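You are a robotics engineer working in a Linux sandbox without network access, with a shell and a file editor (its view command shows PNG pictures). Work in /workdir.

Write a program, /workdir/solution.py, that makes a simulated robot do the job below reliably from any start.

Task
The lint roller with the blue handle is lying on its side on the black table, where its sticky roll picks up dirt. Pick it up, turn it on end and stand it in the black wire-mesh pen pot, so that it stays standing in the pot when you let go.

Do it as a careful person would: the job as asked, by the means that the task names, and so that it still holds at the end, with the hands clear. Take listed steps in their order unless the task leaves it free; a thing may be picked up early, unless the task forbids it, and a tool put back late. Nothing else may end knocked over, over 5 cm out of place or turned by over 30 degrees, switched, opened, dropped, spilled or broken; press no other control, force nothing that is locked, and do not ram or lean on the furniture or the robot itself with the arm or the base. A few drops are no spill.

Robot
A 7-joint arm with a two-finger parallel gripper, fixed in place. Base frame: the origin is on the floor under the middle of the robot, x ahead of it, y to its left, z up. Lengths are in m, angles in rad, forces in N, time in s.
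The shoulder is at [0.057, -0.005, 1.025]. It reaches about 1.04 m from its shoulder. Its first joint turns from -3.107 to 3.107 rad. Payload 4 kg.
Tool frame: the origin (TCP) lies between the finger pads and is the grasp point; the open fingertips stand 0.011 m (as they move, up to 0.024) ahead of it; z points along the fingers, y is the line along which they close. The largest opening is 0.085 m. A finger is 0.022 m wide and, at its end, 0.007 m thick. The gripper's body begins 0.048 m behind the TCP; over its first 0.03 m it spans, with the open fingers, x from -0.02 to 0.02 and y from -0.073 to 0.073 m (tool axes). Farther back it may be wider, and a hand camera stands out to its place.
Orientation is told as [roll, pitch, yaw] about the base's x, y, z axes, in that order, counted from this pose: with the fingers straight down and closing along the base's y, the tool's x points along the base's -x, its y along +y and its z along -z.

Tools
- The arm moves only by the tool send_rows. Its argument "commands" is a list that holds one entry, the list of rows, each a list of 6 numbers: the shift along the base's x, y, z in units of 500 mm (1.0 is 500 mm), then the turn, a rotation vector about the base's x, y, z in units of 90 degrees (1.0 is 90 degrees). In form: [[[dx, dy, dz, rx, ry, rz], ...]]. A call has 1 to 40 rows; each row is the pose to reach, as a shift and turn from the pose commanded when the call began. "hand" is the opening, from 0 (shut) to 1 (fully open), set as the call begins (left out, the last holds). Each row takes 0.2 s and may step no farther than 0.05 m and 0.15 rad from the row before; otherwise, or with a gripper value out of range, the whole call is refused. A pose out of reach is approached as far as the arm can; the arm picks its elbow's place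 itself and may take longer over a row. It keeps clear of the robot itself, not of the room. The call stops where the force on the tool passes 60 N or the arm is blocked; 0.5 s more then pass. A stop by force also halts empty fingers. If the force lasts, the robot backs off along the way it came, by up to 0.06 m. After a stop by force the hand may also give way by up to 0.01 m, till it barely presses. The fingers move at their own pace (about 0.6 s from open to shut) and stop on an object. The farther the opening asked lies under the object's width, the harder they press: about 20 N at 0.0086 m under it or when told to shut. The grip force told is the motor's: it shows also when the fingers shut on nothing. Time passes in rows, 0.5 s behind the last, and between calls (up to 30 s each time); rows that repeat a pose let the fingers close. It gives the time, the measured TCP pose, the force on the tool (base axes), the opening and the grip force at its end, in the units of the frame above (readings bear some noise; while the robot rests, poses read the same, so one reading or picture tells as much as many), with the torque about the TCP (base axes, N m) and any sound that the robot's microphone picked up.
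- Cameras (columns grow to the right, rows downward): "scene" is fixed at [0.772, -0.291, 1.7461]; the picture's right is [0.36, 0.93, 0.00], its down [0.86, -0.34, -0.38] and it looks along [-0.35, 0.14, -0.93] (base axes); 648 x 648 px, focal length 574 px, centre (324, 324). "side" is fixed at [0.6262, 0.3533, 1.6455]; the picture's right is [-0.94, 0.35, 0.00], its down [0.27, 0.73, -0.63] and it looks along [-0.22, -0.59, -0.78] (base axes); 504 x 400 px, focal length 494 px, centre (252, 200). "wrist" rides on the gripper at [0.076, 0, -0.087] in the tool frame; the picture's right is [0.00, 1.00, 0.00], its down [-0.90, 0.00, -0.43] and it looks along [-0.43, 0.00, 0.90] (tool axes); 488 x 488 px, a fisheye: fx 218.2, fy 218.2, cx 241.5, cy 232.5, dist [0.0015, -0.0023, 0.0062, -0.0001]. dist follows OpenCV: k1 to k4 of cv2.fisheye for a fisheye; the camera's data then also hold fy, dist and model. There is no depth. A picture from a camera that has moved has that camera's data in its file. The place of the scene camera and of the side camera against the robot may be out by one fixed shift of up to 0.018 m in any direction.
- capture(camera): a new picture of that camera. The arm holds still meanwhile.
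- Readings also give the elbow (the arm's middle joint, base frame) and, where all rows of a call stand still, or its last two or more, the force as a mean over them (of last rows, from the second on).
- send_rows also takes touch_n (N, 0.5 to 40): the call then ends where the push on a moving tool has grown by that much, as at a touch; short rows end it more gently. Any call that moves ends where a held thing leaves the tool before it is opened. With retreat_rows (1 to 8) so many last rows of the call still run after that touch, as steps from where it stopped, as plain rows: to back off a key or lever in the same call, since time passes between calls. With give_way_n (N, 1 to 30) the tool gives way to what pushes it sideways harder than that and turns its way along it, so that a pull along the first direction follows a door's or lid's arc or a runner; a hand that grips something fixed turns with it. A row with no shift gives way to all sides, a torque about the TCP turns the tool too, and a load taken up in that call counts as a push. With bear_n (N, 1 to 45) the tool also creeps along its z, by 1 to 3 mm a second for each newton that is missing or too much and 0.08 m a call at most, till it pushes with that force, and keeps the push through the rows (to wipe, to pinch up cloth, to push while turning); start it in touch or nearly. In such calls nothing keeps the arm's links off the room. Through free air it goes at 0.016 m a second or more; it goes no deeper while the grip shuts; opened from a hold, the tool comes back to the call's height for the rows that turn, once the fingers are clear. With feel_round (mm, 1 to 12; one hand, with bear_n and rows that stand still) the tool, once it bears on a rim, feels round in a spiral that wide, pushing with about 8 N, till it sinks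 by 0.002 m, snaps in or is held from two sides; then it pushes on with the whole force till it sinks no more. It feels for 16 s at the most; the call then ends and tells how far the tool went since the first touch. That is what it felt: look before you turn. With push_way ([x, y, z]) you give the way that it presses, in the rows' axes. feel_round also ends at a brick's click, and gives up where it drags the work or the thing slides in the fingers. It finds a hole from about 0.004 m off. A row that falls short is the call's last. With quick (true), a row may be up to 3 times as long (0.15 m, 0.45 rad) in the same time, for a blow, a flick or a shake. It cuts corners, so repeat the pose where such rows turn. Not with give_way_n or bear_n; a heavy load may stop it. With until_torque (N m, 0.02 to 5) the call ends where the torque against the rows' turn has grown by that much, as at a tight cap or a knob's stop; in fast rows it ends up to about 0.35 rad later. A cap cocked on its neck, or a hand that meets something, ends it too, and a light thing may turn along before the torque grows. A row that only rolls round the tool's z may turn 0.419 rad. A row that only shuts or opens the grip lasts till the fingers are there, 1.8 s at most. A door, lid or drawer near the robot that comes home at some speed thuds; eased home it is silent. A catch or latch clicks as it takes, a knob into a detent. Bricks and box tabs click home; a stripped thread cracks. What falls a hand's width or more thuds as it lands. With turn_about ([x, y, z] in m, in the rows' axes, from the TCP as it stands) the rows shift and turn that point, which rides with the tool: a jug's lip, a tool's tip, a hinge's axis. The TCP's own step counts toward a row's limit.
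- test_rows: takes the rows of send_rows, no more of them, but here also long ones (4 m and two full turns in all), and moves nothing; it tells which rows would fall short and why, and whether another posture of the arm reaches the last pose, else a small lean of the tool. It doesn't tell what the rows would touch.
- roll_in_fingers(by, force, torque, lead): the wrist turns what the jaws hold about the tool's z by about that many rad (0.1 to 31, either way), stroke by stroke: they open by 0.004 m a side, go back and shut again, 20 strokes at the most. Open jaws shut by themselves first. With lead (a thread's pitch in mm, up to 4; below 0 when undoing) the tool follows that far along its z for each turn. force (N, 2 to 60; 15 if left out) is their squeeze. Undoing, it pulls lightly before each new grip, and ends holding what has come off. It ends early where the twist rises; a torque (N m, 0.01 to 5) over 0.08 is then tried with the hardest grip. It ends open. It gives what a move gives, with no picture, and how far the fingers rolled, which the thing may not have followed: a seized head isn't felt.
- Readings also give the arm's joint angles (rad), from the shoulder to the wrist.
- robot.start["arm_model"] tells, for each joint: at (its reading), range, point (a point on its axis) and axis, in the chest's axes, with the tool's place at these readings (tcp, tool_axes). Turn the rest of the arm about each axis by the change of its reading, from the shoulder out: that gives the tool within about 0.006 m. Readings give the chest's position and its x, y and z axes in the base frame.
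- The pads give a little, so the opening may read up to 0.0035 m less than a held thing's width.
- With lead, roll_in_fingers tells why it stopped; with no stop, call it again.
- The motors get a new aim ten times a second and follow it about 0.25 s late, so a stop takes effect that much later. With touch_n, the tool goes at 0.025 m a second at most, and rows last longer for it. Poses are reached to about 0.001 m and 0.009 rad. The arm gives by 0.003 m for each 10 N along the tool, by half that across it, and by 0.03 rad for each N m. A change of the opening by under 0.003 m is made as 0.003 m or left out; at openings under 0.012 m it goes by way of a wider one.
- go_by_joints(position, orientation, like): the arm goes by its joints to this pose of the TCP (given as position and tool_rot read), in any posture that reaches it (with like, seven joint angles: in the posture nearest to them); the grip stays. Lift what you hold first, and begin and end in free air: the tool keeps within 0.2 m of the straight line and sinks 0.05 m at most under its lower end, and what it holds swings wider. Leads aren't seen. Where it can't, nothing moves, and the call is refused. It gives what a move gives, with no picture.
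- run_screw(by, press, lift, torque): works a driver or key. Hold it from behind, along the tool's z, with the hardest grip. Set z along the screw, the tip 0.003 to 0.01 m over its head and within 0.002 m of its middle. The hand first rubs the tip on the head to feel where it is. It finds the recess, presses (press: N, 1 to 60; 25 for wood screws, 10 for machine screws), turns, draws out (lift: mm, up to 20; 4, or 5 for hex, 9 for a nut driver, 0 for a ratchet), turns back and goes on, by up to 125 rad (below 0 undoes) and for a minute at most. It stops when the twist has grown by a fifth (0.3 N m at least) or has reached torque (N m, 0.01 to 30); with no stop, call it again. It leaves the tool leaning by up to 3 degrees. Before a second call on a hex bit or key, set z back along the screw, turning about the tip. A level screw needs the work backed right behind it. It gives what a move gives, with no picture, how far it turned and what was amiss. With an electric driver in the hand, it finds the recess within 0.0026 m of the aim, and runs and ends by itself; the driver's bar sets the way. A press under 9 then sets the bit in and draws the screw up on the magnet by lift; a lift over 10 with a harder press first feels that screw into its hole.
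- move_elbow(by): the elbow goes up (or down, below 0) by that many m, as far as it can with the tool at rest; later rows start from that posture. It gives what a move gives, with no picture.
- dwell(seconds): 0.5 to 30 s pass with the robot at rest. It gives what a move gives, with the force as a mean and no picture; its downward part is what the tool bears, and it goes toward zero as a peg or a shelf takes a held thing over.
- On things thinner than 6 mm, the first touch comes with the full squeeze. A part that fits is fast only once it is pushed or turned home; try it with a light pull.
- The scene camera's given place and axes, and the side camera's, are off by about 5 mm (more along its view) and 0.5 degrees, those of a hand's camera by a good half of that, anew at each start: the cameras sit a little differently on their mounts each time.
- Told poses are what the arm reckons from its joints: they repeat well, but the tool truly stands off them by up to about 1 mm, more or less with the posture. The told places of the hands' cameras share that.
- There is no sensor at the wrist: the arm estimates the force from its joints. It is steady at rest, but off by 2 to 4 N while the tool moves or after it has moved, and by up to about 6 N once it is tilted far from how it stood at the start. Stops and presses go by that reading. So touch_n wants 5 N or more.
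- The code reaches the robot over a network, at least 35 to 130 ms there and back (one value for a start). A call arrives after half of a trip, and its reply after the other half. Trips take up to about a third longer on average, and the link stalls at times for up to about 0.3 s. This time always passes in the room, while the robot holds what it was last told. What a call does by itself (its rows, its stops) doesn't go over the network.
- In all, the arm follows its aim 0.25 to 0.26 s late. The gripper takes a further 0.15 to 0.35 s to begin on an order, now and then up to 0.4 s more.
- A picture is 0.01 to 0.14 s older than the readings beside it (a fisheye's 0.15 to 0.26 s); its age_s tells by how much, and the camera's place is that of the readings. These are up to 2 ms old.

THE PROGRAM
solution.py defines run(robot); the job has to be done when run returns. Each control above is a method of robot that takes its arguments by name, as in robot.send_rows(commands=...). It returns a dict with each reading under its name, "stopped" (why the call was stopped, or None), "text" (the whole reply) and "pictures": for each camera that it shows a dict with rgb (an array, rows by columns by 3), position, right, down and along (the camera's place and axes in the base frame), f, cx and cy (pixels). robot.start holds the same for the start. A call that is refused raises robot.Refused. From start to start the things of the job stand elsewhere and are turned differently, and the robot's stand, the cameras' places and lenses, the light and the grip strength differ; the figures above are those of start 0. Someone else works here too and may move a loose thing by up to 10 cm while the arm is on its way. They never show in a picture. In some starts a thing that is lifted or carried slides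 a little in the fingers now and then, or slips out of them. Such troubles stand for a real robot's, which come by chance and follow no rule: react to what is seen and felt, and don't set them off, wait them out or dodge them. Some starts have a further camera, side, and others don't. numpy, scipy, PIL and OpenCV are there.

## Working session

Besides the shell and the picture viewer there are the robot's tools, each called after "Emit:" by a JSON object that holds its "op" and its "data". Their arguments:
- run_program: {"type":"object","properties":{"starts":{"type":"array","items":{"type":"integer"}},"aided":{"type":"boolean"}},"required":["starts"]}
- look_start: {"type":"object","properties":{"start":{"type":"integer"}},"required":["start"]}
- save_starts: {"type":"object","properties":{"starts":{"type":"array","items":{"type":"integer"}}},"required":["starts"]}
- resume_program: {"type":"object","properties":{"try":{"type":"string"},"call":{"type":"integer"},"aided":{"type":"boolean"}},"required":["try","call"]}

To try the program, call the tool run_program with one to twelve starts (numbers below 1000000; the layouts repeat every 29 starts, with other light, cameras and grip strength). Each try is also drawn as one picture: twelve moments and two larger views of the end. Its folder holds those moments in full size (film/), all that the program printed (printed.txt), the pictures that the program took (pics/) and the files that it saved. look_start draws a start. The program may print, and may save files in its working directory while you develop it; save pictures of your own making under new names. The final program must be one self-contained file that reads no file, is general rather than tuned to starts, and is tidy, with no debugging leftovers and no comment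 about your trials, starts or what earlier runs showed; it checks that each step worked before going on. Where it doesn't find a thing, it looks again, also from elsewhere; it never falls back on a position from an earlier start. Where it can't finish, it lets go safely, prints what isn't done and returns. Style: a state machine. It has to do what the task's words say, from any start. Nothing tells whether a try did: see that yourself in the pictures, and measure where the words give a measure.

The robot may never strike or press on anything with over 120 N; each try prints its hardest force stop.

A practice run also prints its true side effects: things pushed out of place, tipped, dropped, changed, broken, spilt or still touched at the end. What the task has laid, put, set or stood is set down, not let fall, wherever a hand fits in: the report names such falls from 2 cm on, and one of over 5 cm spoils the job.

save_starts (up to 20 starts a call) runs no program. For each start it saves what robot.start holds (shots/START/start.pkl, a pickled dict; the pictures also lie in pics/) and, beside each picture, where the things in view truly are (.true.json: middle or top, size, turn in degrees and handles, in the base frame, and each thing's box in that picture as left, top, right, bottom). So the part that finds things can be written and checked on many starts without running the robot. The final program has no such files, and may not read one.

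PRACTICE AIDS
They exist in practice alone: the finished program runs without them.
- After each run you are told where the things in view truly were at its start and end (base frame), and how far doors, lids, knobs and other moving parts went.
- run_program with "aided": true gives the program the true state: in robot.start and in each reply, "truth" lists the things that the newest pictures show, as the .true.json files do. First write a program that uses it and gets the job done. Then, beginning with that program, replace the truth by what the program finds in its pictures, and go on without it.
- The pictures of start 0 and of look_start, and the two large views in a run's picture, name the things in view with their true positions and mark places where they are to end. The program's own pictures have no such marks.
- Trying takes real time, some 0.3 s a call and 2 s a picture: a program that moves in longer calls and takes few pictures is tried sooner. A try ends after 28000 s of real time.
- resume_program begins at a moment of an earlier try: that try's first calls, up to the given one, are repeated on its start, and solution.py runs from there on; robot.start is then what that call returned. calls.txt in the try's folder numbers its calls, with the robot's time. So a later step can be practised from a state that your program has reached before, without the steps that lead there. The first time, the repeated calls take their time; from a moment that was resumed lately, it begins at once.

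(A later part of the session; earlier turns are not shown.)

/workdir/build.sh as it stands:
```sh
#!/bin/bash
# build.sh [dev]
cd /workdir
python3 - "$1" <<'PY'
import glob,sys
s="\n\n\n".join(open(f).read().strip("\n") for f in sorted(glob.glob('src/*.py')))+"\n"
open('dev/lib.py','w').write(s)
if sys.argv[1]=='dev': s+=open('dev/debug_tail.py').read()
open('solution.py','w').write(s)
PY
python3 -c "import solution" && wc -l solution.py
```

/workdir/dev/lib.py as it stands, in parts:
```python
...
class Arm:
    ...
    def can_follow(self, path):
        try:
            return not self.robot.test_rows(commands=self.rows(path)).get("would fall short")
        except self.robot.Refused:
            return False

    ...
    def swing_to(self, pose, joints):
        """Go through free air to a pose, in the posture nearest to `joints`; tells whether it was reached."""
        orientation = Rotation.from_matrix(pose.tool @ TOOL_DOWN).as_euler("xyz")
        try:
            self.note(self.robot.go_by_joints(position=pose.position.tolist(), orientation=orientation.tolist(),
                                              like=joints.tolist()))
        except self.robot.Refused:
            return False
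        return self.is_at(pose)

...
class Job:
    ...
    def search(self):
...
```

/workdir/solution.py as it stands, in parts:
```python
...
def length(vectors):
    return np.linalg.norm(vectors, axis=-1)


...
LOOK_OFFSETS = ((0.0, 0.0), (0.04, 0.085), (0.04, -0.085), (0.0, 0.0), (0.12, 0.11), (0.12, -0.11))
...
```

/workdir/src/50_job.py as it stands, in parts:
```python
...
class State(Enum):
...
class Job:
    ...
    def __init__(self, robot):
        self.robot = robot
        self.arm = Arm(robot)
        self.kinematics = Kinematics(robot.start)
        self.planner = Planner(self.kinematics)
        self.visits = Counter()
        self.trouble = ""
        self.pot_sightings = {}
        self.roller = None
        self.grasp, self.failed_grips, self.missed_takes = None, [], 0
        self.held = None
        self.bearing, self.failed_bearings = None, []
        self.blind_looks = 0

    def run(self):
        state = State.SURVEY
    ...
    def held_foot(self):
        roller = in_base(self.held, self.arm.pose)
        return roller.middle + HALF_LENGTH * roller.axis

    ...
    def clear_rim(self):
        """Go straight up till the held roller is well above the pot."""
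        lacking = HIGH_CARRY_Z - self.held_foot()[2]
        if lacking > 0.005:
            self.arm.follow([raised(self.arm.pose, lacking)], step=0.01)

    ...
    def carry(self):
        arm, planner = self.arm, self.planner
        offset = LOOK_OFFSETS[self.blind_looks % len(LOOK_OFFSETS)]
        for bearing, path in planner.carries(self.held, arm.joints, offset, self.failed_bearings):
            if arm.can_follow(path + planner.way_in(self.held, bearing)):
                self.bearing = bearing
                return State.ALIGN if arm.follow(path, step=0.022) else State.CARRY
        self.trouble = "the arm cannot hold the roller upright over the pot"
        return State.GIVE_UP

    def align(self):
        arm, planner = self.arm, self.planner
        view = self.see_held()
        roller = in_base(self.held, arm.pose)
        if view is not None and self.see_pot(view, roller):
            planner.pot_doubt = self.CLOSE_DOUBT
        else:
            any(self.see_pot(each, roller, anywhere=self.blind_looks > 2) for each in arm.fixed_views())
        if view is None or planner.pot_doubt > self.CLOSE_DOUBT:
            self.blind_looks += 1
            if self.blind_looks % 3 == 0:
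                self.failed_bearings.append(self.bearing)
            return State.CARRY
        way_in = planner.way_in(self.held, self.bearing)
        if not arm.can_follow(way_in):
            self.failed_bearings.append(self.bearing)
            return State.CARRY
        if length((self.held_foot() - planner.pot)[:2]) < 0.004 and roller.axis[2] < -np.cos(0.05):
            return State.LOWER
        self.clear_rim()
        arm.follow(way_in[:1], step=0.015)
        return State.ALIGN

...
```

Emit:
{"op": "run_program", "data": {"starts": [240,241,242,243,244,245,246,247,248,249,250,251]}}

```text
start 240: the program ran to its end; ended at 120 s after 83 calls; force stops 0; side effects: none; picture: runs/016_start240/film.png
truly, at the start (base frame, m): lint roller middle [0.865, -0.066, 0.786], turned -103.0 degrees; pen pot middle [0.65, -0.174, 0.809], turned -115.0 degrees
truly, at the end (base frame, m): lint roller middle [0.648, -0.174, 0.872], turned -17.0 degrees; pen pot middle [0.65, -0.174, 0.809], turned -115.0 degrees; sticky roll middle [0.648, -0.174, 0.818], turned to 59.5 degrees (shut 0.0, open 360.0)
truly, parts that move: sticky roll turns from 0 (shut) to 360 (open) degrees: 0 at the start, -28.2 to 61 on the way, 59.5 at the end
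Done: the lint roller stands in the pen pot.
surv appr insp insp appr insp take rela reco surv appr insp take lift carr reco surv appr insp take lift carr alig alig lowe seat rele veri t 120.3

start 241: the program ran to its end; ended at 84 s after 56 calls; force stops 0; side effects: none; picture: runs/016_start241/film.png
truly, at the start (base frame, m): lint roller middle [0.755, -0.216, 0.786], turned 28.0 degrees; pen pot middle [0.543, -0.083, 0.809], turned -129.0 degrees
truly, at the end (base frame, m): lint roller middle [0.541, -0.086, 0.872], turned 73.0 degrees; pen pot middle [0.543, -0.083, 0.809], turned -129.0 degrees; sticky roll middle [0.541, -0.086, 0.818], turned to 18.8 degrees (shut 0.0, open 360.0); wave transfer middle [0.815, 0.145, 0.76], its own corners [[0.77, 0.199, 0.76], [0.761, 0.099, 0.76], [0.86, 0.091, 0.76], [0.869, 0.19, 0.76]], 100% lying open; flower transfer middle [0.82, 0.27, 0.76], its own corners [[0.765, 0.314, 0.76], [0.776, 0.215, 0.76], [0.875, 0.225, 0.76], [0.865, 0.325, 0.76]], 100% lying open
truly, parts that move: sticky roll turns from 0 (shut) to 360 (open) degrees: 0 at the start, 0 to 19.2 on the way, 18.8 at the end
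Done: the lint roller stands in the pen pot.
surv appr insp insp appr insp take lift reco surv appr insp take lift carr alig alig lowe seat rele veri t 84.0

start 242: the program ran to its end; ended at 65 s after 36 calls; force stops 0; side effects: none; picture: runs/016_start242/film.png
truly, at the start (base frame, m): lint roller middle [0.692, 0.11, 0.786], turned 139.0 degrees; pen pot middle [0.461, -0.099, 0.809], turned -38.0 degrees
truly, at the end (base frame, m): lint roller middle [0.462, -0.098, 0.872], turned 83.0 degrees; pen pot middle [0.461, -0.099, 0.809], turned -38.0 degrees; sticky roll middle [0.462, -0.098, 0.818], turned to -1.9 degrees (shut 0.0, open 360.0); wave transfer middle [0.765, 0.145, 0.76], its own corners [[0.72, 0.199, 0.76], [0.711, 0.099, 0.76], [0.81, 0.091, 0.76], [0.819, 0.19, 0.76]], 100% lying open
truly, parts that move: sticky roll turns from 0 (shut) to 360 (open) degrees: 0 at the start, -1.9 to 0 on the way, -1.9 at the end
Done: the lint roller stands in the pen pot.
surv appr insp insp take lift carr alig alig lowe seat rele veri t 65.1

start 243: the program ran to its end; ended at 87 s after 57 calls; force stops 0; side effects: none; picture: runs/016_start243/film.png
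truly, at the start (base frame, m): lint roller middle [0.851, 0.014, 0.786], turned -129.0 degrees; pen pot middle [0.526, -0.065, 0.809], turned -150.0 degrees
truly, at the end (base frame, m): lint roller middle [0.528, -0.062, 0.872], turned 37.0 degrees; pen pot middle [0.526, -0.065, 0.809], turned -150.0 degrees; sticky roll middle [0.528, -0.062, 0.818], turned to -0.7 degrees (shut 0.0, open 360.0)
truly, parts that move: sticky roll turns from 0 (shut) to 360 (open) degrees: 0 at the start, -1.6 to 1.6 on the way, -0.7 at the end
Done: the lint roller stands in the pen pot.
surv appr insp insp appr insp take rela appr insp take lift carr alig alig lowe seat rele veri t 86.5

start 244: the program ran to its end; ended at 88 s after 57 calls; force stops 0; side effects: none; picture: runs/016_start244/film.png
truly, at the start (base frame, m): lint roller middle [0.76, -0.093, 0.786], turned -147.0 degrees; pen pot middle [0.595, 0.03, 0.809], turned 169.0 degrees; sticky roll middle [0.715, -0.123, 0.786], turned to 0.0 degrees (shut 0.0, open 360.0)
truly, at the end (base frame, m): lint roller middle [0.595, 0.03, 0.872], turned 17.0 degrees; pen pot middle [0.595, 0.03, 0.809], turned 169.0 degrees; sticky roll middle [0.595, 0.03, 0.818], turned to -0.1 degrees (shut 0.0, open 360.0)
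truly, parts that move: sticky roll turns from 0 (shut) to 360 (open) degrees: 0 at the start, -0.6 to 0.3 on the way, -0.1 at the end
Done: the lint roller stands in the pen pot.
surv appr insp insp appr insp take rela appr insp take lift carr alig alig lowe seat rele veri t 87.9

start 245: the program ran to its end; ended at 72 s after 37 calls; force stops 0; side effects: none; picture: runs/016_start245/film.png
truly, at the start (base frame, m): lint roller middle [0.885, 0.154, 0.786], turned 42.0 degrees; pen pot middle [0.652, 0.118, 0.809], turned -28.0 degrees
truly, at the end (base frame, m): lint roller middle [0.65, 0.119, 0.872], turned 112.0 degrees; pen pot middle [0.652, 0.118, 0.809], turned -28.0 degrees; sticky roll middle [0.65, 0.119, 0.818], turned to 2.4 degrees (shut 0.0, open 360.0); wave transfer middle [0.765, 0.195, 0.76], its own corners [[0.72, 0.249, 0.76], [0.711, 0.15, 0.76], [0.81, 0.141, 0.76], [0.819, 0.24, 0.76]], 100% lying open; flower transfer middle [0.77, 0.32, 0.76], its own corners [[0.715, 0.364, 0.76], [0.726, 0.265, 0.76], [0.825, 0.276, 0.76], [0.814, 0.375, 0.76]], 100% lying open; blank fabric patch middle [0.885, 0.265, 0.761], its own corners [[0.842, 0.307, 0.761], [0.848, 0.217, 0.761], [0.928, 0.223, 0.761], [0.922, 0.313, 0.761]], 100% lying open
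truly, parts that move: sticky roll turns from 0 (shut) to 360 (open) degrees: 0 at the start, 0 to 2.4 on the way, 2.4 at the end
Done: the lint roller stands in the pen pot.
surv appr insp insp appr insp take lift carr alig lowe seat rele veri t 72.0

start 246: the program ran to its end; ended at 86 s after 60 calls; force stops 0; side effects: none; picture: runs/016_start246/film.png
truly, at the start (base frame, m): lint roller middle [0.762, -0.159, 0.786], turned 24.0 degrees; pen pot middle [0.449, -0.119, 0.809], turned 127.0 degrees
truly, at the end (base frame, m): lint roller middle [0.449, -0.122, 0.872], turned -133.0 degrees; pen pot middle [0.449, -0.119, 0.809], turned 127.0 degrees; sticky roll middle [0.449, -0.122, 0.818], turned to -9.5 degrees (shut 0.0, open 360.0); wave transfer middle [0.715, 0.195, 0.76], its own corners [[0.67, 0.249, 0.76], [0.661, 0.149, 0.76], [0.76, 0.141, 0.76], [0.769, 0.24, 0.76]], 100% lying open
truly, parts that move: sticky roll turns from 0 (shut) to 360 (open) degrees: 0 at the start, -9.5 to 0 on the way, -9.5 at the end
Done: the lint roller stands in the pen pot.
surv appr insp insp appr insp take lift carr reco surv appr insp take lift carr alig alig lowe seat rele veri t 86.0

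start 247: the program ran to its end; ended at 84 s after 59 calls; force stops 0; side effects: none; picture: runs/016_start247/film.png
truly, at the start (base frame, m): lint roller middle [0.715, 0.214, 0.786], turned 75.0 degrees; pen pot middle [0.263, 0.228, 0.809], turned 70.0 degrees; wave transfer middle [0.565, 0.345, 0.76], its own corners [[0.52, 0.399, 0.76], [0.511, 0.299, 0.76], [0.611, 0.291, 0.76], [0.619, 0.39, 0.76]], 100% lying open
truly, at the end (base frame, m): lint roller middle [0.262, 0.229, 0.872], turned -79.0 degrees; pen pot middle [0.263, 0.228, 0.809], turned 70.0 degrees; sticky roll middle [0.262, 0.229, 0.818], turned to 1.8 degrees (shut 0.0, open 360.0)
truly, parts that move: sticky roll turns from 0 (shut) to 360 (open) degrees: 0 at the start, 0 to 3.2 on the way, 1.8 at the end
Done: the lint roller stands in the pen pot.
surv appr insp insp appr insp take lift carr reco surv appr insp take lift carr alig alig lowe seat rele veri t 83.4

start 248: the program ran to its end; ended at 129 s after 81 calls; force stops 0; side effects: none; picture: runs/016_start248/film.png
truly, at the start (base frame, m): lint roller middle [0.776, 0.04, 0.786], turned 179.0 degrees; pen pot middle [0.605, 0.188, 0.809], turned 174.0 degrees
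truly, at the end (base frame, m): lint roller middle [0.607, 0.191, 0.872], turned -102.0 degrees; pen pot middle [0.605, 0.188, 0.809], turned 174.0 degrees; sticky roll middle [0.607, 0.191, 0.818], turned to -192.1 degrees (shut 0.0, open 360.0); wave transfer middle [0.765, 0.195, 0.76], its own corners [[0.72, 0.249, 0.76], [0.711, 0.149, 0.76], [0.81, 0.141, 0.76], [0.819, 0.24, 0.76]], 100% lying open; flower transfer middle [0.77, 0.32, 0.76], its own corners [[0.715, 0.364, 0.76], [0.726, 0.265, 0.76], [0.825, 0.275, 0.76], [0.815, 0.375, 0.76]], 100% lying open
truly, parts that move: sticky roll turns from 0 (shut) to 360 (open) degrees: 0 at the start, -193.6 to 0 on the way, -192.1 at the end
Done: the lint roller stands in the pen pot.
surv appr insp insp appr insp take rela appr insp take lift carr reco surv appr insp take lift carr alig alig lowe seat rele veri t 128.7

start 249: the program ran to its end; ended at 69 s after 33 calls; force stops 0; side effects: none; picture: runs/016_start249/film.png
truly, at the start (base frame, m): lint roller middle [0.687, -0.063, 0.786], turned -92.0 degrees; pen pot middle [0.478, -0.008, 0.809], turned 115.0 degrees; wave transfer middle [0.765, 0.195, 0.76], its own corners [[0.72, 0.249, 0.76], [0.711, 0.149, 0.76], [0.81, 0.141, 0.76], [0.819, 0.24, 0.76]], 100% lying open
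truly, at the end (base frame, m): lint roller middle [0.478, -0.007, 0.872], turned -131.0 degrees; pen pot middle [0.478, -0.008, 0.809], turned 115.0 degrees; sticky roll middle [0.478, -0.007, 0.818], turned to 3.1 degrees (shut 0.0, open 360.0)
truly, parts that move: sticky roll turns from 0 (shut) to 360 (open) degrees: 0 at the start, 0 to 3.1 on the way, 3.1 at the end
Done: the lint roller stands in the pen pot.
surv appr insp insp take lift carr alig alig lowe seat rele veri t 69.2

start 250: the program ran to its end; ended at 72 s after 42 calls; force stops 0; side effects: none; picture: runs/016_start250/film.png
truly, at the start (base frame, m): lint roller middle [0.765, -0.158, 0.786], turned 73.0 degrees; pen pot middle [0.508, -0.029, 0.809], turned -173.0 degrees
truly, at the end (base frame, m): lint roller middle [0.507, -0.033, 0.872], turned -114.0 degrees; pen pot middle [0.508, -0.029, 0.809], turned -173.0 degrees; sticky roll middle [0.507, -0.033, 0.818], turned to -1.7 degrees (shut 0.0, open 360.0); wave transfer middle [0.815, 0.195, 0.76], its own corners [[0.77, 0.249, 0.76], [0.761, 0.149, 0.76], [0.86, 0.141, 0.76], [0.869, 0.24, 0.76]], 100% lying open
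truly, parts that move: sticky roll turns from 0 (shut) to 360 (open) degrees: 0 at the start, -1.7 to 0 on the way, -1.7 at the end
Done: the lint roller stands in the pen pot.
surv appr insp insp appr insp take lift carr alig alig alig alig lowe seat rele veri t 72.0

start 251: the program ran to its end; ended at 101 s after 55 calls; force stops 0; side effects: none; picture: runs/016_start251/film.png
truly, at the start (base frame, m): lint roller middle [0.712, -0.289, 0.786], turned -149.0 degrees; pen pot middle [0.551, -0.047, 0.809], turned 25.0 degrees
truly, at the end (base frame, m): lint roller middle [0.55, -0.046, 0.872], turned -124.0 degrees; pen pot middle [0.551, -0.047, 0.809], turned 25.0 degrees; sticky roll middle [0.55, -0.046, 0.818], turned to 4.6 degrees (shut 0.0, open 360.0); wave transfer middle [0.765, 0.095, 0.76], its own corners [[0.72, 0.149, 0.76], [0.711, 0.049, 0.76], [0.81, 0.041, 0.76], [0.819, 0.14, 0.76]], 100% lying open
truly, parts that move: sticky roll turns from 0 (shut) to 360 (open) degrees: 0 at the start, 0 to 4.7 on the way, 4.6 at the end
Done: the lint roller stands in the pen pot.
surv appr insp insp appr insp take rela appr insp take lift carr alig alig lowe seat rele veri t 100.3
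```

```bash
cd /workdir; cat > dev/landings.py <<'E'
import glob,re,sys,numpy as np
vec=lambda s:np.array([float(x) for x in s.split()])
for f in sorted(glob.glob('runs/01[2-9]*/trace.txt')+glob.glob('runs/0[2-9]*/trace.txt')):
    L=open(f).read().split('\n'); pot=None
    for l in L[::-1]:
        m=re.search(r'find_pot wrist ok score \S+ at \[([^\]]*)\]',l)
        if m: pot=vec(m.group(1)); break
    for i,l in enumerate(L):
        if 'left the tool' in l:
            p=vec(re.search(r' p \[([^\]]*)\]',l).group(1))
            for k in L[i:]:
                m=re.search(r'find_resting_roller \w+ \[([^\]]*)\] \[([^\]]*)\]',k)
                if m:
                    c,a=vec(m.group(1)),vec(m.group(2)); s=np.linspace(-.108,.108,28)
                    d=np.linalg.norm(c[:2]+s[:,None]*a[:2]-pot,axis=1)-.04-np.where(s>0,.026,.013)
                    print(f[5:-10],'tcp z %.3f tcp-pot %.2f  moved %.2f  gap to pot %.3f'%(p[2],np.linalg.norm(p[:2]-pot),np.linalg.norm(c[:2]-p[:2]),d.min()),'standing' if a[2]<-.9 else '', 'reach %.2f'%np.linalg.norm(c[:2]-[.057,0])); break
E
python3 dev/landings.py; sed -n '/^CARRY/,/^LOWER/p' runs/016_start250/trace.txt | cut -c1-150
```

```text
012_start202 tcp z 0.857 tcp-pot 0.21  moved 0.04  gap to pot 0.118  reach 0.62
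012_start203 tcp z 0.986 tcp-pot 0.26  moved 0.01  gap to pot 0.187  reach 0.61
012_start203 tcp z 0.910 tcp-pot 0.25  moved 0.01  gap to pot 0.184  reach 0.60
012_start203 tcp z 0.946 tcp-pot 0.21  moved 0.08  gap to pot 0.046  reach 0.46
012_start203 tcp z 0.989 tcp-pot 0.23  moved 0.09  gap to pot 0.029  reach 0.46
012_start203 tcp z 0.967 tcp-pot 0.24  moved 0.14  gap to pot 0.111  reach 0.55
012_start203 tcp z 0.847 tcp-pot 0.18  moved 0.03  gap to pot 0.113  reach 0.55
012_start203 tcp z 1.007 tcp-pot 0.14  moved 0.16  gap to pot 0.049  reach 0.54
012_start219 tcp z 1.024 tcp-pot 0.05  moved 0.08  gap to pot -0.004  reach 0.65
013_start0 tcp z 0.886 tcp-pot 0.33  moved 0.04  gap to pot 0.295  reach 0.73
013_start0 tcp z 0.914 tcp-pot 0.34  moved 0.04  gap to pot 0.294  reach 0.73
013_start0 tcp z 0.913 tcp-pot 0.34  moved 0.03  gap to pot 0.292  reach 0.73
013_start12 tcp z 1.004 tcp-pot 0.13  moved 0.03  gap to pot 0.096 standing reach 0.65
013_start3 tcp z 0.890 tcp-pot 0.33  moved 0.00  gap to pot 0.269  reach 0.55
013_start6 tcp z 0.983 tcp-pot 0.19  moved 0.06  gap to pot 0.107  reach 0.71
014_start228 tcp z 0.896 tcp-pot 0.26  moved 0.06  gap to pot 0.152  reach 0.69
014_start237 tcp z 0.953 tcp-pot 0.25  moved 0.08  gap to pot 0.158  reach 0.58
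016_start240 tcp z 0.814 tcp-pot 0.26  moved 0.06  gap to pot 0.154  reach 0.71
016_start240 tcp z 0.971 tcp-pot 0.16  moved 0.09  gap to pot 0.178 standing reach 0.69
016_start241 tcp z 0.852 tcp-pot 0.23  moved 0.05  gap to pot 0.173  reach 0.75
016_start246 tcp z 1.012 tcp-pot 0.14  moved 0.00  gap to pot 0.069 standing reach 0.54
016_start247 tcp z 1.018 tcp-pot 0.10  moved 0.07  gap to pot 0.099 standing reach 0.42
016_start248 tcp z 0.978 tcp-pot 0.25  moved 0.05  gap to pot 0.092  reach 0.61
CARRY 
   #21 send_rows 34 {} t 46.8 p [ 0.5   -0.018  1.026] F [-4.4, -1.0, -1.0] w 0.0223 36.7 q [0.86 0.76 0.76 1.43 0.4  1.5  1.13]  
ALIGN 
      find_held_roller station -36.2 lean 34.7 side -0.3 off -9.1
      find_pot wrist ok score 0.36 at [ 0.508 -0.032]
   #24 send_rows 3 {} t 48.5 p [ 0.51  -0.022  1.028] F [-5.0, 0.0, -1.0] w 0.0223 37.0 q [0.84 0.77 0.76 1.39 0.4  1.51 1.15]  
ALIGN 
      find_held_roller station -36.4 lean 34.7 side -0.2 off -8.9
      find_pot wrist ok score 0.43 at [ 0.509 -0.027]
   #27 send_rows 3 {} t 50.2 p [ 0.51  -0.018  1.027] F [-4.5, -0.8, -1.3] w 0.0223 36.9 q [0.84 0.78 0.75 1.39 0.4  1.52 1.14]  
ALIGN 
      find_held_roller station -36.2 lean 34.7 side -0.2 off -9.0
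      find_pot wrist ok score 0.37 at [ 0.508 -0.032]
   #30 send_rows 3 {} t 51.9 p [ 0.508 -0.023  1.027] F [-4.6, 0.1, -2.5] w 0.0223 37.0 q [0.84 0.76 0.76 1.4  0.4  1.5  1.14]  
ALIGN 
      find_held_roller station -36.2 lean 34.8 side -0.2 off -9.2
      find_pot wrist ok score 0.39 at [ 0.508 -0.032]
LOWER 
```

```bash
cd /workdir; python3 - <<'E'
def rep(p,a,b):
    s=open(p).read(); assert s.count(a)==1,(p,a); open(p,'w').write(s.replace(a,b))
p='src/50_job.py'
rep(p,'''        self.blind_looks = 0

    def run''','''        self.blind_looks, self.corrections = 0, 0

    def run''')
rep(p,'''                self.bearing = bearing
''','''                self.bearing, self.corrections = bearing, 0
''')
rep(p,'''        if length((self.held_foot() - planner.pot)[:2]) < 0.004 and roller.axis[2] < -np.cos(0.05):
            return State.LOWER
        self.clear_rim()
''','''        tolerance = min(0.004 + 0.001 * self.corrections, 0.008)
        if length((self.held_foot() - planner.pot)[:2]) < tolerance and roller.axis[2] < -np.cos(12 * tolerance):
            return State.LOWER
        self.corrections += 1
        self.clear_rim()
''')
E
cat > dev/scn_giveup.py <<'E'


def _scenario(job):
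    job.MOST_VISITS = 6
    real = job.carry
    def carry():
        globals()['find_pot'] = lambda *a: None
        return real()
    job.carry = carry
E
./build.sh dev; cat dev/scn_giveup.py >> solution.py
```

```text
1436 solution.py
```

Emit:
{"op": "run_program", "data": {"starts": [4,10,1], "aided": true}}

```text
start 4: the program ran to its end; ended at 96 s after 57 calls; force stops 0; side effects: none; picture: runs/017_start4/film.png
truly, at the start (base frame, m): lint roller middle [0.82, 0.087, 0.786], turned 104.0 degrees; pen pot middle [0.639, -0.111, 0.809], turned 13.0 degrees
truly, at the end (base frame, m): lint roller middle [0.819, 0.087, 0.786], turned 102.0 degrees; pen pot middle [0.639, -0.111, 0.809], turned 13.0 degrees; sticky roll middle [0.807, 0.139, 0.786], turned to -6.2 degrees (shut 0.0, open 360.0); wave transfer middle [0.765, 0.145, 0.76], its own corners [[0.719, 0.199, 0.76], [0.711, 0.1, 0.76], [0.81, 0.091, 0.76], [0.819, 0.191, 0.76]], 100% lying open; blank fabric patch middle [0.885, 0.215, 0.761], its own corners [[0.842, 0.257, 0.761], [0.848, 0.167, 0.761], [0.928, 0.173, 0.761], [0.922, 0.262, 0.761]], 100% lying open; flower transfer middle [0.77, 0.27, 0.76], its own corners [[0.715, 0.314, 0.76], [0.726, 0.215, 0.76], [0.825, 0.225, 0.76], [0.815, 0.325, 0.76]], 100% lying open; heat tape roll middle [0.925, 0.335, 0.767], turned -90.0 degrees; craft mat middle [1.203, -0.062, 0.761], turned -90.0 degrees
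truly, parts that move: sticky roll turns from 0 (shut) to 360 (open) degrees: 0 at the start, -6.8 to 2.3 on the way, -6.2 at the end
Not done: the lint roller is not seen standing in the pen pot (no success in turning the roller on end beside the pot).
surv appr insp insp appr insp take lift carr alig carr alig carr alig carr alig carr alig carr alig give t 95.7

start 10: the program ran to its end; ended at 79 s after 55 calls; force stops 0; side effects: none; picture: runs/017_start10/film.png
truly, at the start (base frame, m): lint roller middle [0.692, 0.11, 0.786], turned 139.0 degrees; pen pot middle [0.461, -0.099, 0.809], turned -38.0 degrees; sticky roll middle [0.651, 0.145, 0.786], turned to 0.0 degrees (shut 0.0, open 360.0)
truly, at the end (base frame, m): lint roller middle [0.693, 0.104, 0.786], turned 142.0 degrees; pen pot middle [0.461, -0.099, 0.809], turned -38.0 degrees; sticky roll middle [0.651, 0.138, 0.786], turned to -116.6 degrees (shut 0.0, open 360.0); wave transfer middle [0.765, 0.145, 0.76], its own corners [[0.72, 0.199, 0.76], [0.711, 0.099, 0.76], [0.81, 0.091, 0.76], [0.819, 0.19, 0.76]], 100% lying open; flower transfer middle [0.77, 0.27, 0.76], its own corners [[0.715, 0.314, 0.76], [0.726, 0.215, 0.76], [0.825, 0.225, 0.76], [0.815, 0.325, 0.76]], 100% lying open; blank fabric patch middle [0.885, 0.215, 0.761], its own corners [[0.842, 0.257, 0.761], [0.848, 0.167, 0.761], [0.928, 0.173, 0.761], [0.922, 0.262, 0.761]], 100% lying open; heat tape roll middle [0.925, 0.335, 0.767], turned -90.0 degrees; blank photo plate middle [0.8, 0.42, 0.761], turned -87.0 degrees
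truly, parts that move: sticky roll turns from 0 (shut) to 360 (open) degrees: 0 at the start, -122.3 to 6.8 on the way, -116.6 at the end
Not done: the lint roller is not seen standing in the pen pot (no success in turning the roller on end beside the pot).
surv appr insp insp take lift carr alig carr alig carr alig carr alig carr alig carr alig give t 79.2

start 1: the program ran to its end; ended at 80 s after 55 calls; force stops 0; side effects: none; picture: runs/017_start1/film.png
truly, at the start (base frame, m): lint roller middle [-0.041, -0.753, 0.786], turned -167.0 degrees; pen pot middle [0.201, -0.471, 0.809], turned -50.0 degrees
truly, at the end (base frame, m): lint roller middle [-0.041, -0.754, 0.786], turned -166.0 degrees; pen pot middle [0.201, -0.471, 0.809], turned -50.0 degrees; sticky roll middle [-0.093, -0.767, 0.786], turned to 3.1 degrees (shut 0.0, open 360.0); wave transfer middle [0.195, -0.615, 0.76], its own corners [[0.249, -0.57, 0.76], [0.15, -0.561, 0.76], [0.141, -0.66, 0.76], [0.24, -0.669, 0.76]], 100% lying open; blank fabric patch middle [0.265, -0.735, 0.761], its own corners [[0.307, -0.692, 0.761], [0.217, -0.698, 0.761], [0.223, -0.778, 0.761], [0.313, -0.772, 0.761]], 100% lying open; flower transfer middle [0.32, -0.62, 0.76], its own corners [[0.364, -0.565, 0.76], [0.265, -0.576, 0.76], [0.276, -0.675, 0.76], [0.375, -0.664, 0.76]], 100% lying open; craft mat middle [-0.012, -1.053, 0.761], turned -180.0 degrees; heat tape roll middle [0.385, -0.775, 0.767], turned 180.0 degrees
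truly, parts that move: sticky roll turns from 0 (shut) to 360 (open) degrees: 0.1 at the start, 0.1 to 3.6 on the way, 3.1 at the end
Not done: the lint roller is not seen standing in the pen pot (no success in turning the roller on end beside the pot).
surv appr insp insp take lift carr alig carr alig carr alig carr alig carr alig carr alig give t 80.3
```

```bash
cd /workdir; python3 - <<'E'
def rep(p,a,b):
    s=open(p).read(); assert s.count(a)==1,(p,a); open(p,'w').write(s.replace(a,b))
p='src/50_job.py'
rep(p,'''            self.blind_looks += 1
            if self.blind_looks % 3 == 0:
''','''            self.blind_looks += 1
            if self.blind_looks > 3 * len(LOOK_OFFSETS):
                self.trouble = "the wrist camera does not show both the held roller and the pot"
                return State.GIVE_UP
            if self.blind_looks % 3 == 0:
''')
E
./build.sh; awk 'length>120' solution.py | wc -l; grep -n "open(\|pickle\|truth\|_scenario\|print(" solution.py; tail -5 solution.py; rm -rf src_v4; cp -r src src_v4; md5sum solution.py
```

```text
1369 solution.py
0
1341:            print("Done: the lint roller stands in the pen pot.")
1355:        print(f"Not done: the lint roller is not seen standing in the pen pot ({self.trouble}).")
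        return State.END


def run(robot):
    Job(robot).run()
5b24bee5892dcaa3258f1004c832aecd  solution.py
```

Emit:
{"op": "run_program", "data": {"starts": [252,253,254,255,256,257,258,259,260,261,262,263]}}

```text
start 252: the program ran to its end; ended at 247 s after 212 calls; force stops 0; side effects: lint roller on the floor; pen pot was pushed out of place; picture: runs/018_start252/film.png
truly, at the start (base frame, m): lint roller middle [0.859, -0.053, 0.786], turned 131.0 degrees; pen pot middle [0.681, -0.099, 0.809], turned 130.0 degrees
truly, at the end (base frame, m): lint roller middle [-0.15, -0.32, 0.026], turned -23.0 degrees; pen pot middle [0.644, -0.151, 0.809], turned 129.0 degrees; wave transfer middle [0.815, 0.195, 0.76], its own corners [[0.77, 0.249, 0.76], [0.761, 0.149, 0.76], [0.86, 0.141, 0.76], [0.869, 0.24, 0.76]], 100% lying open; flower transfer middle [0.82, 0.32, 0.76], its own corners [[0.765, 0.364, 0.76], [0.776, 0.265, 0.76], [0.875, 0.275, 0.76], [0.865, 0.375, 0.76]], 100% lying open; blank fabric patch middle [0.935, 0.265, 0.761], its own corners [[0.892, 0.307, 0.761], [0.898, 0.217, 0.761], [0.978, 0.223, 0.761], [0.972, 0.312, 0.761]], 100% lying open; heat tape roll middle [0.975, 0.385, 0.767], turned -90.0 degrees; blank photo plate middle [0.85, 0.47, 0.761], turned -87.0 degrees
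truly, parts that move: sticky roll turns from 0 (shut) to 360 (open) degrees: 0 at the start, -125.1 to 0 on the way, -112.2 at the end
Not done: the lint roller is not seen standing in the pen pot (no success in finding the roller and the pot).

start 253: the program ran to its end; ended at 138 s after 92 calls; force stops 0; side effects: none; picture: runs/018_start253/film.png
truly, at the start (base frame, m): lint roller middle [0.733, -0.159, 0.786], turned 145.0 degrees; pen pot middle [0.483, -0.066, 0.809], turned -92.0 degrees
truly, at the end (base frame, m): lint roller middle [0.482, -0.064, 0.872], turned 72.0 degrees; pen pot middle [0.483, -0.066, 0.809], turned -92.0 degrees; sticky roll middle [0.482, -0.064, 0.818], turned to 36.1 degrees (shut 0.0, open 360.0)
truly, parts that move: sticky roll turns from 0 (shut) to 360 (open) degrees: 0 at the start, 0 to 36.2 on the way, 36.1 at the end
Done: the lint roller stands in the pen pot.

start 254: the program ran to its end; ended at 86 s after 57 calls; force stops 0; side effects: none; picture: runs/018_start254/film.png
truly, at the start (base frame, m): lint roller middle [0.859, -0.119, 0.786], turned -105.0 degrees; pen pot middle [0.591, -0.022, 0.809], turned 108.0 degrees
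truly, at the end (base frame, m): lint roller middle [0.589, -0.021, 0.872], turned -125.0 degrees; pen pot middle [0.591, -0.022, 0.809], turned 108.0 degrees; sticky roll middle [0.589, -0.021, 0.818], turned to 0.9 degrees (shut 0.0, open 360.0)
truly, parts that move: sticky roll turns from 0 (shut) to 360 (open) degrees: 0 at the start, -1.6 to 1.4 on the way, 0.9 at the end
Done: the lint roller stands in the pen pot.

start 255: the program ran to its end; ended at 254 s after 160 calls; force stops 0; side effects: none; picture: runs/018_start255/film.png
truly, at the start (base frame, m): lint roller middle [0.774, -0.059, 0.786], turned 18.0 degrees; pen pot middle [0.702, 0.212, 0.809], turned 95.0 degrees
truly, at the end (base frame, m): lint roller middle [0.706, 0.224, 0.872], turned -172.0 degrees; pen pot middle [0.707, 0.221, 0.809], turned 90.0 degrees; sticky roll middle [0.706, 0.224, 0.818], turned to 262.3 degrees (shut 0.0, open 360.0); wave transfer middle [0.815, 0.195, 0.76], its own corners [[0.77, 0.249, 0.76], [0.761, 0.149, 0.76], [0.86, 0.141, 0.76], [0.869, 0.24, 0.76]], 100% lying open; flower transfer middle [0.82, 0.32, 0.76], its own corners [[0.765, 0.364, 0.76], [0.776, 0.265, 0.76], [0.875, 0.275, 0.76], [0.865, 0.375, 0.76]], 100% lying open; blank fabric patch middle [0.935, 0.265, 0.761], its own corners [[0.892, 0.307, 0.761], [0.898, 0.217, 0.761], [0.978, 0.223, 0.761], [0.972, 0.312, 0.761]], 100% lying open
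truly, parts that move: sticky roll turns from 0 (shut) to 360 (open) degrees: 0 at the start, -1.8 to 262.5 on the way, 262.3 at the end
Done: the lint roller stands in the pen pot.

start 256: the program ran to its end; ended at 96 s after 52 calls; force stops 0; side effects: none; picture: runs/018_start256/film.png
truly, at the start (base frame, m): lint roller middle [0.604, 0.125, 0.786], turned 180.0 degrees; pen pot middle [0.432, 0.086, 0.809], turned 104.0 degrees; sticky roll middle [0.55, 0.125, 0.786], turned to 0.0 degrees (shut 0.0, open 360.0); wave transfer middle [0.715, 0.195, 0.76], its own corners [[0.67, 0.249, 0.76], [0.661, 0.149, 0.76], [0.76, 0.141, 0.76], [0.769, 0.24, 0.76]], 100% lying open
truly, at the end (base frame, m): lint roller middle [0.431, 0.088, 0.872], turned -113.0 degrees; pen pot middle [0.432, 0.086, 0.809], turned 104.0 degrees; sticky roll middle [0.431, 0.088, 0.818], turned to 87.3 degrees (shut 0.0, open 360.0); wave transfer middle [0.715, 0.195, 0.76], its own corners [[0.67, 0.249, 0.76], [0.661, 0.149, 0.76], [0.76, 0.141, 0.76], [0.769, 0.24, 0.76]], 100% lying open
truly, parts that move: sticky roll turns from 0 (shut) to 360 (open) degrees: 0 at the start, 0 to 92.1 on the way, 87.3 at the end
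Done: the lint roller stands in the pen pot.

start 257: the program ran to its end; ended at 115 s after 73 calls; force stops 0; side effects: none; picture: runs/018_start257/film.png
truly, at the start (base frame, m): lint roller middle [0.739, 0.043, 0.786], turned 97.0 degrees; pen pot middle [0.51, 0.135, 0.809], turned -152.0 degrees
truly, at the end (base frame, m): lint roller middle [0.508, 0.137, 0.872], turned -15.0 degrees; pen pot middle [0.51, 0.135, 0.809], turned -152.0 degrees; sticky roll middle [0.508, 0.137, 0.818], turned to -79.3 degrees (shut 0.0, open 360.0); wave transfer middle [0.765, 0.146, 0.76], its own corners [[0.719, 0.2, 0.76], [0.712, 0.1, 0.76], [0.811, 0.093, 0.76], [0.818, 0.193, 0.76]], 100% lying open
truly, parts that move: sticky roll turns from 0 (shut) to 360 (open) degrees: 0 at the start, -79.3 to 0 on the way, -79.3 at the end
Done: the lint roller stands in the pen pot.

start 258: the program ran to its end; ended at 68 s after 36 calls; force stops 0; side effects: none; picture: runs/018_start258/film.png
truly, at the start (base frame, m): lint roller middle [0.794, 0.065, 0.786], turned 3.0 degrees; pen pot middle [0.58, -0.113, 0.809], turned -15.0 degrees
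truly, at the end (base frame, m): lint roller middle [0.58, -0.112, 0.872], turned 91.0 degrees; pen pot middle [0.58, -0.113, 0.809], turned -15.0 degrees; sticky roll middle [0.58, -0.112, 0.818], turned to 3.5 degrees (shut 0.0, open 360.0)
truly, parts that move: sticky roll turns from 0 (shut) to 360 (open) degrees: 0 at the start, -0.4 to 7.7 on the way, 3.5 at the end
Done: the lint roller stands in the pen pot.

start 259: the program ran to its end; ended at 100 s after 65 calls; force stops 0; side effects: none; picture: runs/018_start259/film.png
truly, at the start (base frame, m): lint roller middle [0.74, -0.182, 0.786], turned -89.0 degrees; pen pot middle [0.639, -0.092, 0.809], turned -167.0 degrees
truly, at the end (base frame, m): lint roller middle [0.678, -0.032, 0.872], turned 24.0 degrees; pen pot middle [0.677, -0.032, 0.809], turned -167.0 degrees; sticky roll middle [0.678, -0.032, 0.818], turned to -167.6 degrees (shut 0.0, open 360.0); wave transfer middle [0.815, 0.145, 0.76], its own corners [[0.77, 0.199, 0.76], [0.761, 0.099, 0.76], [0.86, 0.091, 0.76], [0.869, 0.19, 0.76]], 100% lying open
truly, parts that move: sticky roll turns from 0 (shut) to 360 (open) degrees: 0 at the start, -167.6 to 0 on the way, -167.6 at the end
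Done: the lint roller stands in the pen pot.

start 260: the program ran to its end; ended at 98 s after 65 calls; force stops 0; side effects: none; picture: runs/018_start260/film.png
truly, at the start (base frame, m): lint roller middle [0.796, -0.184, 0.786], turned 136.0 degrees; pen pot middle [0.55, -0.031, 0.809], turned 133.0 degrees
truly, at the end (base frame, m): lint roller middle [0.548, -0.032, 0.872], turned -123.0 degrees; pen pot middle [0.55, -0.031, 0.809], turned 133.0 degrees; sticky roll middle [0.548, -0.032, 0.818], turned to -1.2 degrees (shut 0.0, open 360.0); wave transfer middle [0.815, 0.145, 0.76], its own corners [[0.77, 0.199, 0.76], [0.761, 0.099, 0.76], [0.86, 0.091, 0.76], [0.869, 0.19, 0.76]], 100% lying open; flower transfer middle [0.82, 0.27, 0.76], its own corners [[0.765, 0.314, 0.76], [0.776, 0.215, 0.76], [0.875, 0.225, 0.76], [0.865, 0.325, 0.76]], 100% lying open
truly, parts that move: sticky roll turns from 0 (shut) to 360 (open) degrees: 0 at the start, -1.2 to 0.7 on the way, -1.2 at the end
Done: the lint roller stands in the pen pot.

start 261: the program ran to its end; ended at 75 s after 34 calls; force stops 0; side effects: none; picture: runs/018_start261/film.png
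truly, at the start (base frame, m): lint roller middle [0.753, -0.159, 0.786], turned 52.0 degrees; pen pot middle [0.446, -0.014, 0.809], turned -127.0 degrees
truly, at the end (base frame, m): lint roller middle [0.447, -0.012, 0.872], turned 19.0 degrees; pen pot middle [0.446, -0.014, 0.809], turned -127.0 degrees; sticky roll middle [0.447, -0.012, 0.818], turned to 6.7 degrees (shut 0.0, open 360.0)
truly, parts that move: sticky roll turns from 0 (shut) to 360 (open) degrees: 0 at the start, -0.5 to 6.7 on the way, 6.7 at the end
Done: the lint roller stands in the pen pot.

start 262: the program ran to its end; ended at 58 s after 36 calls; force stops 0; side effects: none; picture: runs/018_start262/film.png
truly, at the start (base frame, m): lint roller middle [-0.041, -0.753, 0.786], turned -167.0 degrees; pen pot middle [0.201, -0.471, 0.809], turned -50.0 degrees
truly, at the end (base frame, m): lint roller middle [0.204, -0.471, 0.872], turned 79.0 degrees; pen pot middle [0.201, -0.471, 0.809], turned -50.0 degrees; sticky roll middle [0.204, -0.471, 0.818], turned to 0.6 degrees (shut 0.0, open 360.0); wave transfer middle [0.195, -0.615, 0.76], its own corners [[0.249, -0.57, 0.76], [0.15, -0.561, 0.76], [0.141, -0.66, 0.76], [0.24, -0.669, 0.76]], 100% lying open; flower transfer middle [0.32, -0.62, 0.76], its own corners [[0.364, -0.565, 0.76], [0.265, -0.576, 0.76], [0.276, -0.675, 0.76], [0.375, -0.664, 0.76]], 100% lying open; blank fabric patch middle [0.265, -0.735, 0.761], its own corners [[0.307, -0.692, 0.761], [0.217, -0.698, 0.761], [0.223, -0.778, 0.761], [0.313, -0.772, 0.761]], 100% lying open
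truly, parts that move: sticky roll turns from 0 (shut) to 360 (open) degrees: 0.1 at the start, -0 to 0.7 on the way, 0.6 at the end
Done: the lint roller stands in the pen pot.

start 263: the program ran to its end; ended at 133 s after 86 calls; force stops 0; side effects: pen pot was pushed out of place; picture: runs/018_start263/film.png
truly, at the start (base frame, m): lint roller middle [0.796, -0.168, 0.786], turned 126.0 degrees; pen pot middle [0.614, 0.098, 0.809], turned -71.0 degrees
truly, at the end (base frame, m): lint roller middle [0.594, 0.149, 0.872], turned 134.0 degrees; pen pot middle [0.594, 0.148, 0.809], turned -67.0 degrees; sticky roll middle [0.594, 0.149, 0.818], turned to -85.5 degrees (shut 0.0, open 360.0)
truly, parts that move: sticky roll turns from 0 (shut) to 360 (open) degrees: 0 at the start, -85.5 to 0 on the way, -85.5 at the end
Done: the lint roller stands in the pen pot.
```

View /workdir/runs/018_start252/film.png

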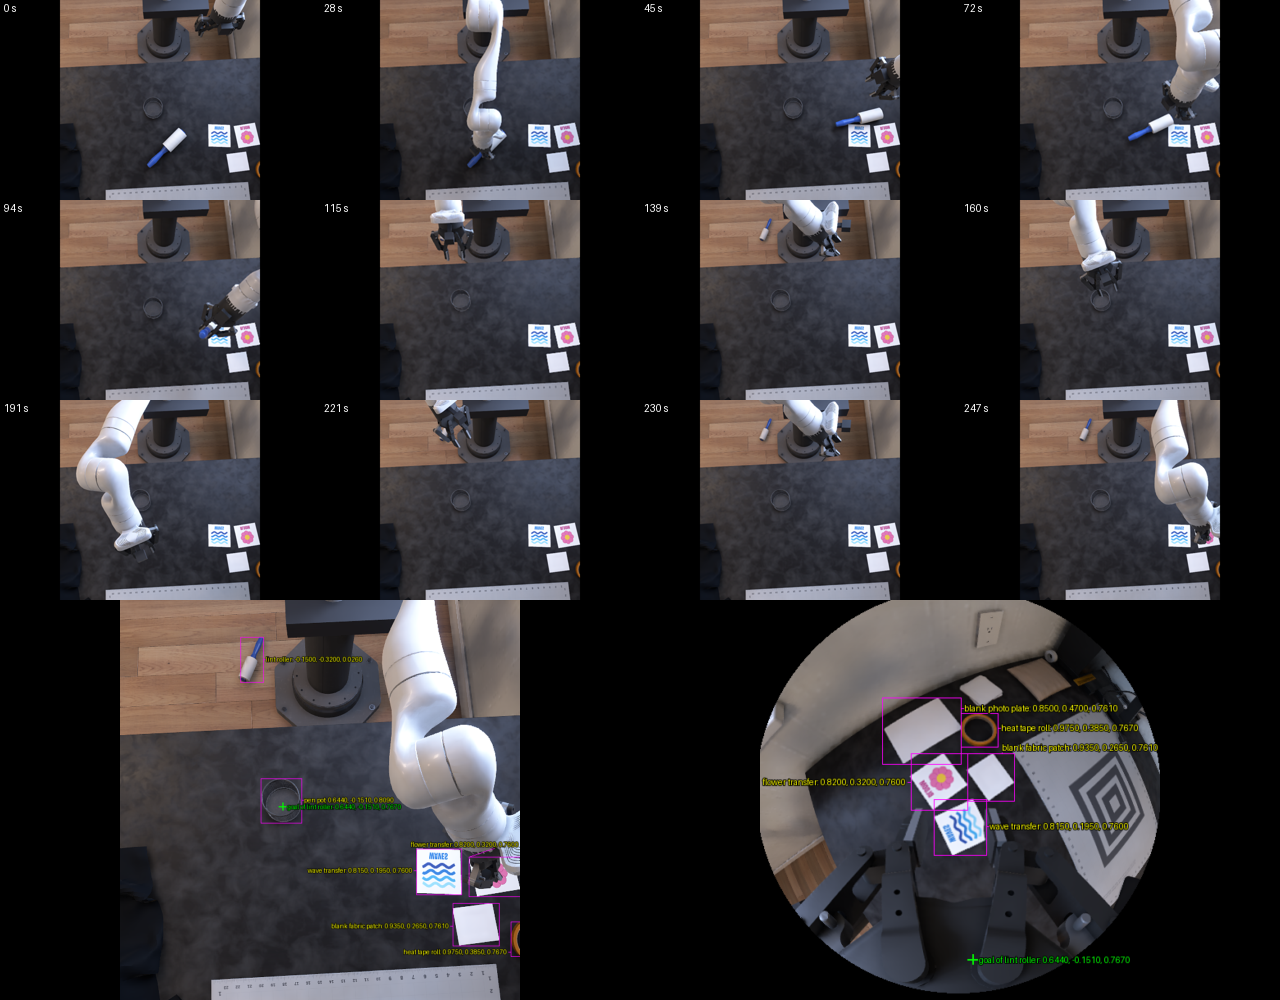

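```bash
cd /workdir; for s in 252 263 255 259; do echo "== $s"; head -c 1500 runs/018_start$s/calls.txt | tr '\n' ';' | sed 's/ s / /g; s/send_rows/R/g; s/capture/c/g; s/test_rows/T/g; s/go_by_joints/J/g'; echo; done; ls runs/018_start252/pics | head -40 | tr '\n' ' '
```

```text
== 252
1 6.1 J;2 6.2 T;3 6.2 c;4 11.3 R;5 11.4 c;6 16.5 R;7 16.6 c;8 18.4 J;9 18.4 T;10 18.5 c;11 20.7 R;12 22.9 R;13 22.9 c;14 23.2 c;15 23.4 c;16 26.4 R;17 28.3 R;18 28.4 c;19 29.1 T;20 33.5 R;21 34.8 R;22 37.4 R;23 39.3 R;24 42.9 R;25 44.9 dwell;26 45.0 c;27 45.1 c;28 45.1 c;29 48.5 J;30 48.6 T;31 48.6 c;32 49.0 c;33 49.1 c;34 50.8 R;35 52.9 R;36 53.0 c;37 53.3 c;38 56.4 R;39 58.5 R;40 58.6 c;41 61.4 R;42 61.4 c;43 62.0 c;44 62.3 T;45 65.1 R;46 67.1 R;47 68.9 R;48 70.4 R;49 72.5 dwell;50 72.5 c;51 72.6 c;52 72.7 c;53 75.3 J;54 75.4 T;55 75.4 c;56 75.8 c;57 75.9 c;58 77.5 R;59 79.8 R;60 79.9 c;61 80.2 c;62 83.2 R;63 85.4 R;64 85.5 c;65 88.2 R;66 88.3 c;67 88.8 c;68 89.0 c;69 89.2 T;70 94.0 R;71 98.8 R;72 98.8 c;73 99.4 T;74 101.7 R;75 103.3 R;76 105.2 R;77 107.0 R;78 109.1 dwell;79 109.2 
== 263
1 16.3 J;2 16.3 T;3 16.4 c;4 21.4 R;5 21.5 c;6 26.7 R;7 26.7 c;8 27.0 c;9 28.4 J;10 28.5 T;11 28.5 c;12 28.8 c;13 31.0 R;14 33.2 R;15 33.2 c;16 33.4 c;17 36.4 R;18 38.5 R;19 38.6 c;20 39.3 T;21 44.0 R;22 45.4 R;23 47.4 R;24 49.3 R;25 51.9 R;26 51.9 c;27 55.0 J;28 55.0 T;29 55.0 c;30 56.3 J;31 56.3 T;32 56.3 c;33 58.1 R;34 60.4 R;35 60.4 c;36 60.6 c;37 63.5 R;38 65.6 R;39 65.7 c;40 67.8 R;41 67.8 c;42 68.3 c;43 68.6 T;44 71.0 R;45 73.2 R;46 74.9 R;47 77.5 R;48 79.5 dwell;49 79.6 c;50 79.6 c;51 79.7 c;52 82.6 J;53 82.7 T;54 82.7 c;55 84.5 R;56 86.6 R;57 86.7 c;58 86.9 c;59 89.7 R;60 91.8 R;61 91.9 c;62 94.0 R;63 94.1 c;64 94.6 c;65 94.9 T;66 100.2 R;67 106.0 R;68 106.0 c;69 106.5 c;70 106.8 T;71 109.7 R;72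 109.8 c;73 110.3 T;74 112.4 R;75 112.5 c;76 112.9 T;77 118.5 R;78 118
== 255
1 11.6 J;2 11.7 T;3 11.7 c;4 16.9 R;5 16.9 c;6 22.0 R;7 22.1 c;8 24.5 R;9 26.7 R;10 26.7 c;11 29.7 R;12 31.6 R;13 31.7 c;14 34.5 R;15 34.5 c;16 35.2 T;17 41.8 R;18 44.6 R;19 46.6 R;20 48.4 R;21 49.7 R;22 51.8 dwell;23 51.9 c;24 52.0 c;25 52.0 c;26 60.2 J;27 60.3 T;28 60.4 c;29 61.8 J;30 61.9 T;31 61.9 c;32 63.7 R;33 65.9 R;34 66.0 c;35 66.2 c;36 69.3 R;37 71.4 R;38 71.5 c;39 74.4 R;40 74.5 c;41 75.1 T;42 80.1 R;43 83.5 R;44 85.9 R;45 87.7 R;46 89.0 R;47 91.1 dwell;48 91.2 c;49 91.2 c;50 91.3 c;51 99.1 J;52 99.2 T;53 99.2 c;54 101.0 R;55 103.2 R;56 103.3 c;57 105.1 R;58 108.0 R;59 108.1 c;60 110.0 J;61 110.1 T;62 110.2 c;63 112.0 R;64 114.1 R;65 114.2 c;66 114.5 c;67 117.3 R;68 119.3 R;69 119.3 c;70 120.0 T;71 123.8 R;72 125.6 R;73 127.6 R;74 129.5 R;75 132.1 R;76 132.2 c;77 146.4 
== 259
1 5.7 J;2 5.8 T;3 5.9 c;4 10.9 R;5 11.0 c;6 16.2 R;7 16.3 c;8 17.6 J;9 17.6 T;10 17.7 c;11 20.0 R;12 22.2 R;13 22.2 c;14 22.5 c;15 24.1 R;16 27.1 R;17 27.1 c;18 28.9 R;19 31.2 R;20 31.2 c;21 31.5 c;22 34.5 R;23 36.5 R;24 36.5 c;25 37.2 T;26 41.0 R;27 43.1 R;28 44.9 R;29 48.4 R;30 50.5 dwell;31 50.5 c;32 50.6 c;33 50.7 c;34 54.2 J;35 54.3 T;36 54.3 c;37 54.6 c;38 56.2 R;39 58.4 R;40 58.4 c;41 58.7 c;42 61.7 R;43 63.7 R;44 63.7 c;45 66.1 R;46 66.1 c;47 66.7 c;48 67.0 T;49 72.1 R;50 77.3 R;51 77.3 c;52 77.9 T;53 79.1 R;54 79.1 c;55 79.7 T;56 85.2 R;57 85.3 c;58 87.3 R;59 90.6 R;60 90.7 c;61 93.6 R;62 96.6 R;63 98.5 R;64 100.1 dwell;65 100.1 c;
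000_scene.json 000_scene.png 000_side.json 000_side.png 000_wrist.json 000_wrist.png 004_wrist.json 004_wrist.png 007_wrist.json 007_wrist.png 010_wrist.json 010_wrist.png 013_wrist.json 013_wrist.png 017_wrist.json 017_wrist.png 018_scene.json 018_scene.png 019_side.json 019_side.png 023_wrist.json 023_wrist.png 034_scene.json 034_scene.png 035_side.json 035_side.png 036_wrist.json 036_wrist.png 039_wrist.json 039_wrist.png 040_scene.json 040_scene.png 041_side.json 041_side.png 044_wrist.json 044_wrist.png 045_scene.json 045_scene.png 049_wrist.json 049_wrist.png 
```

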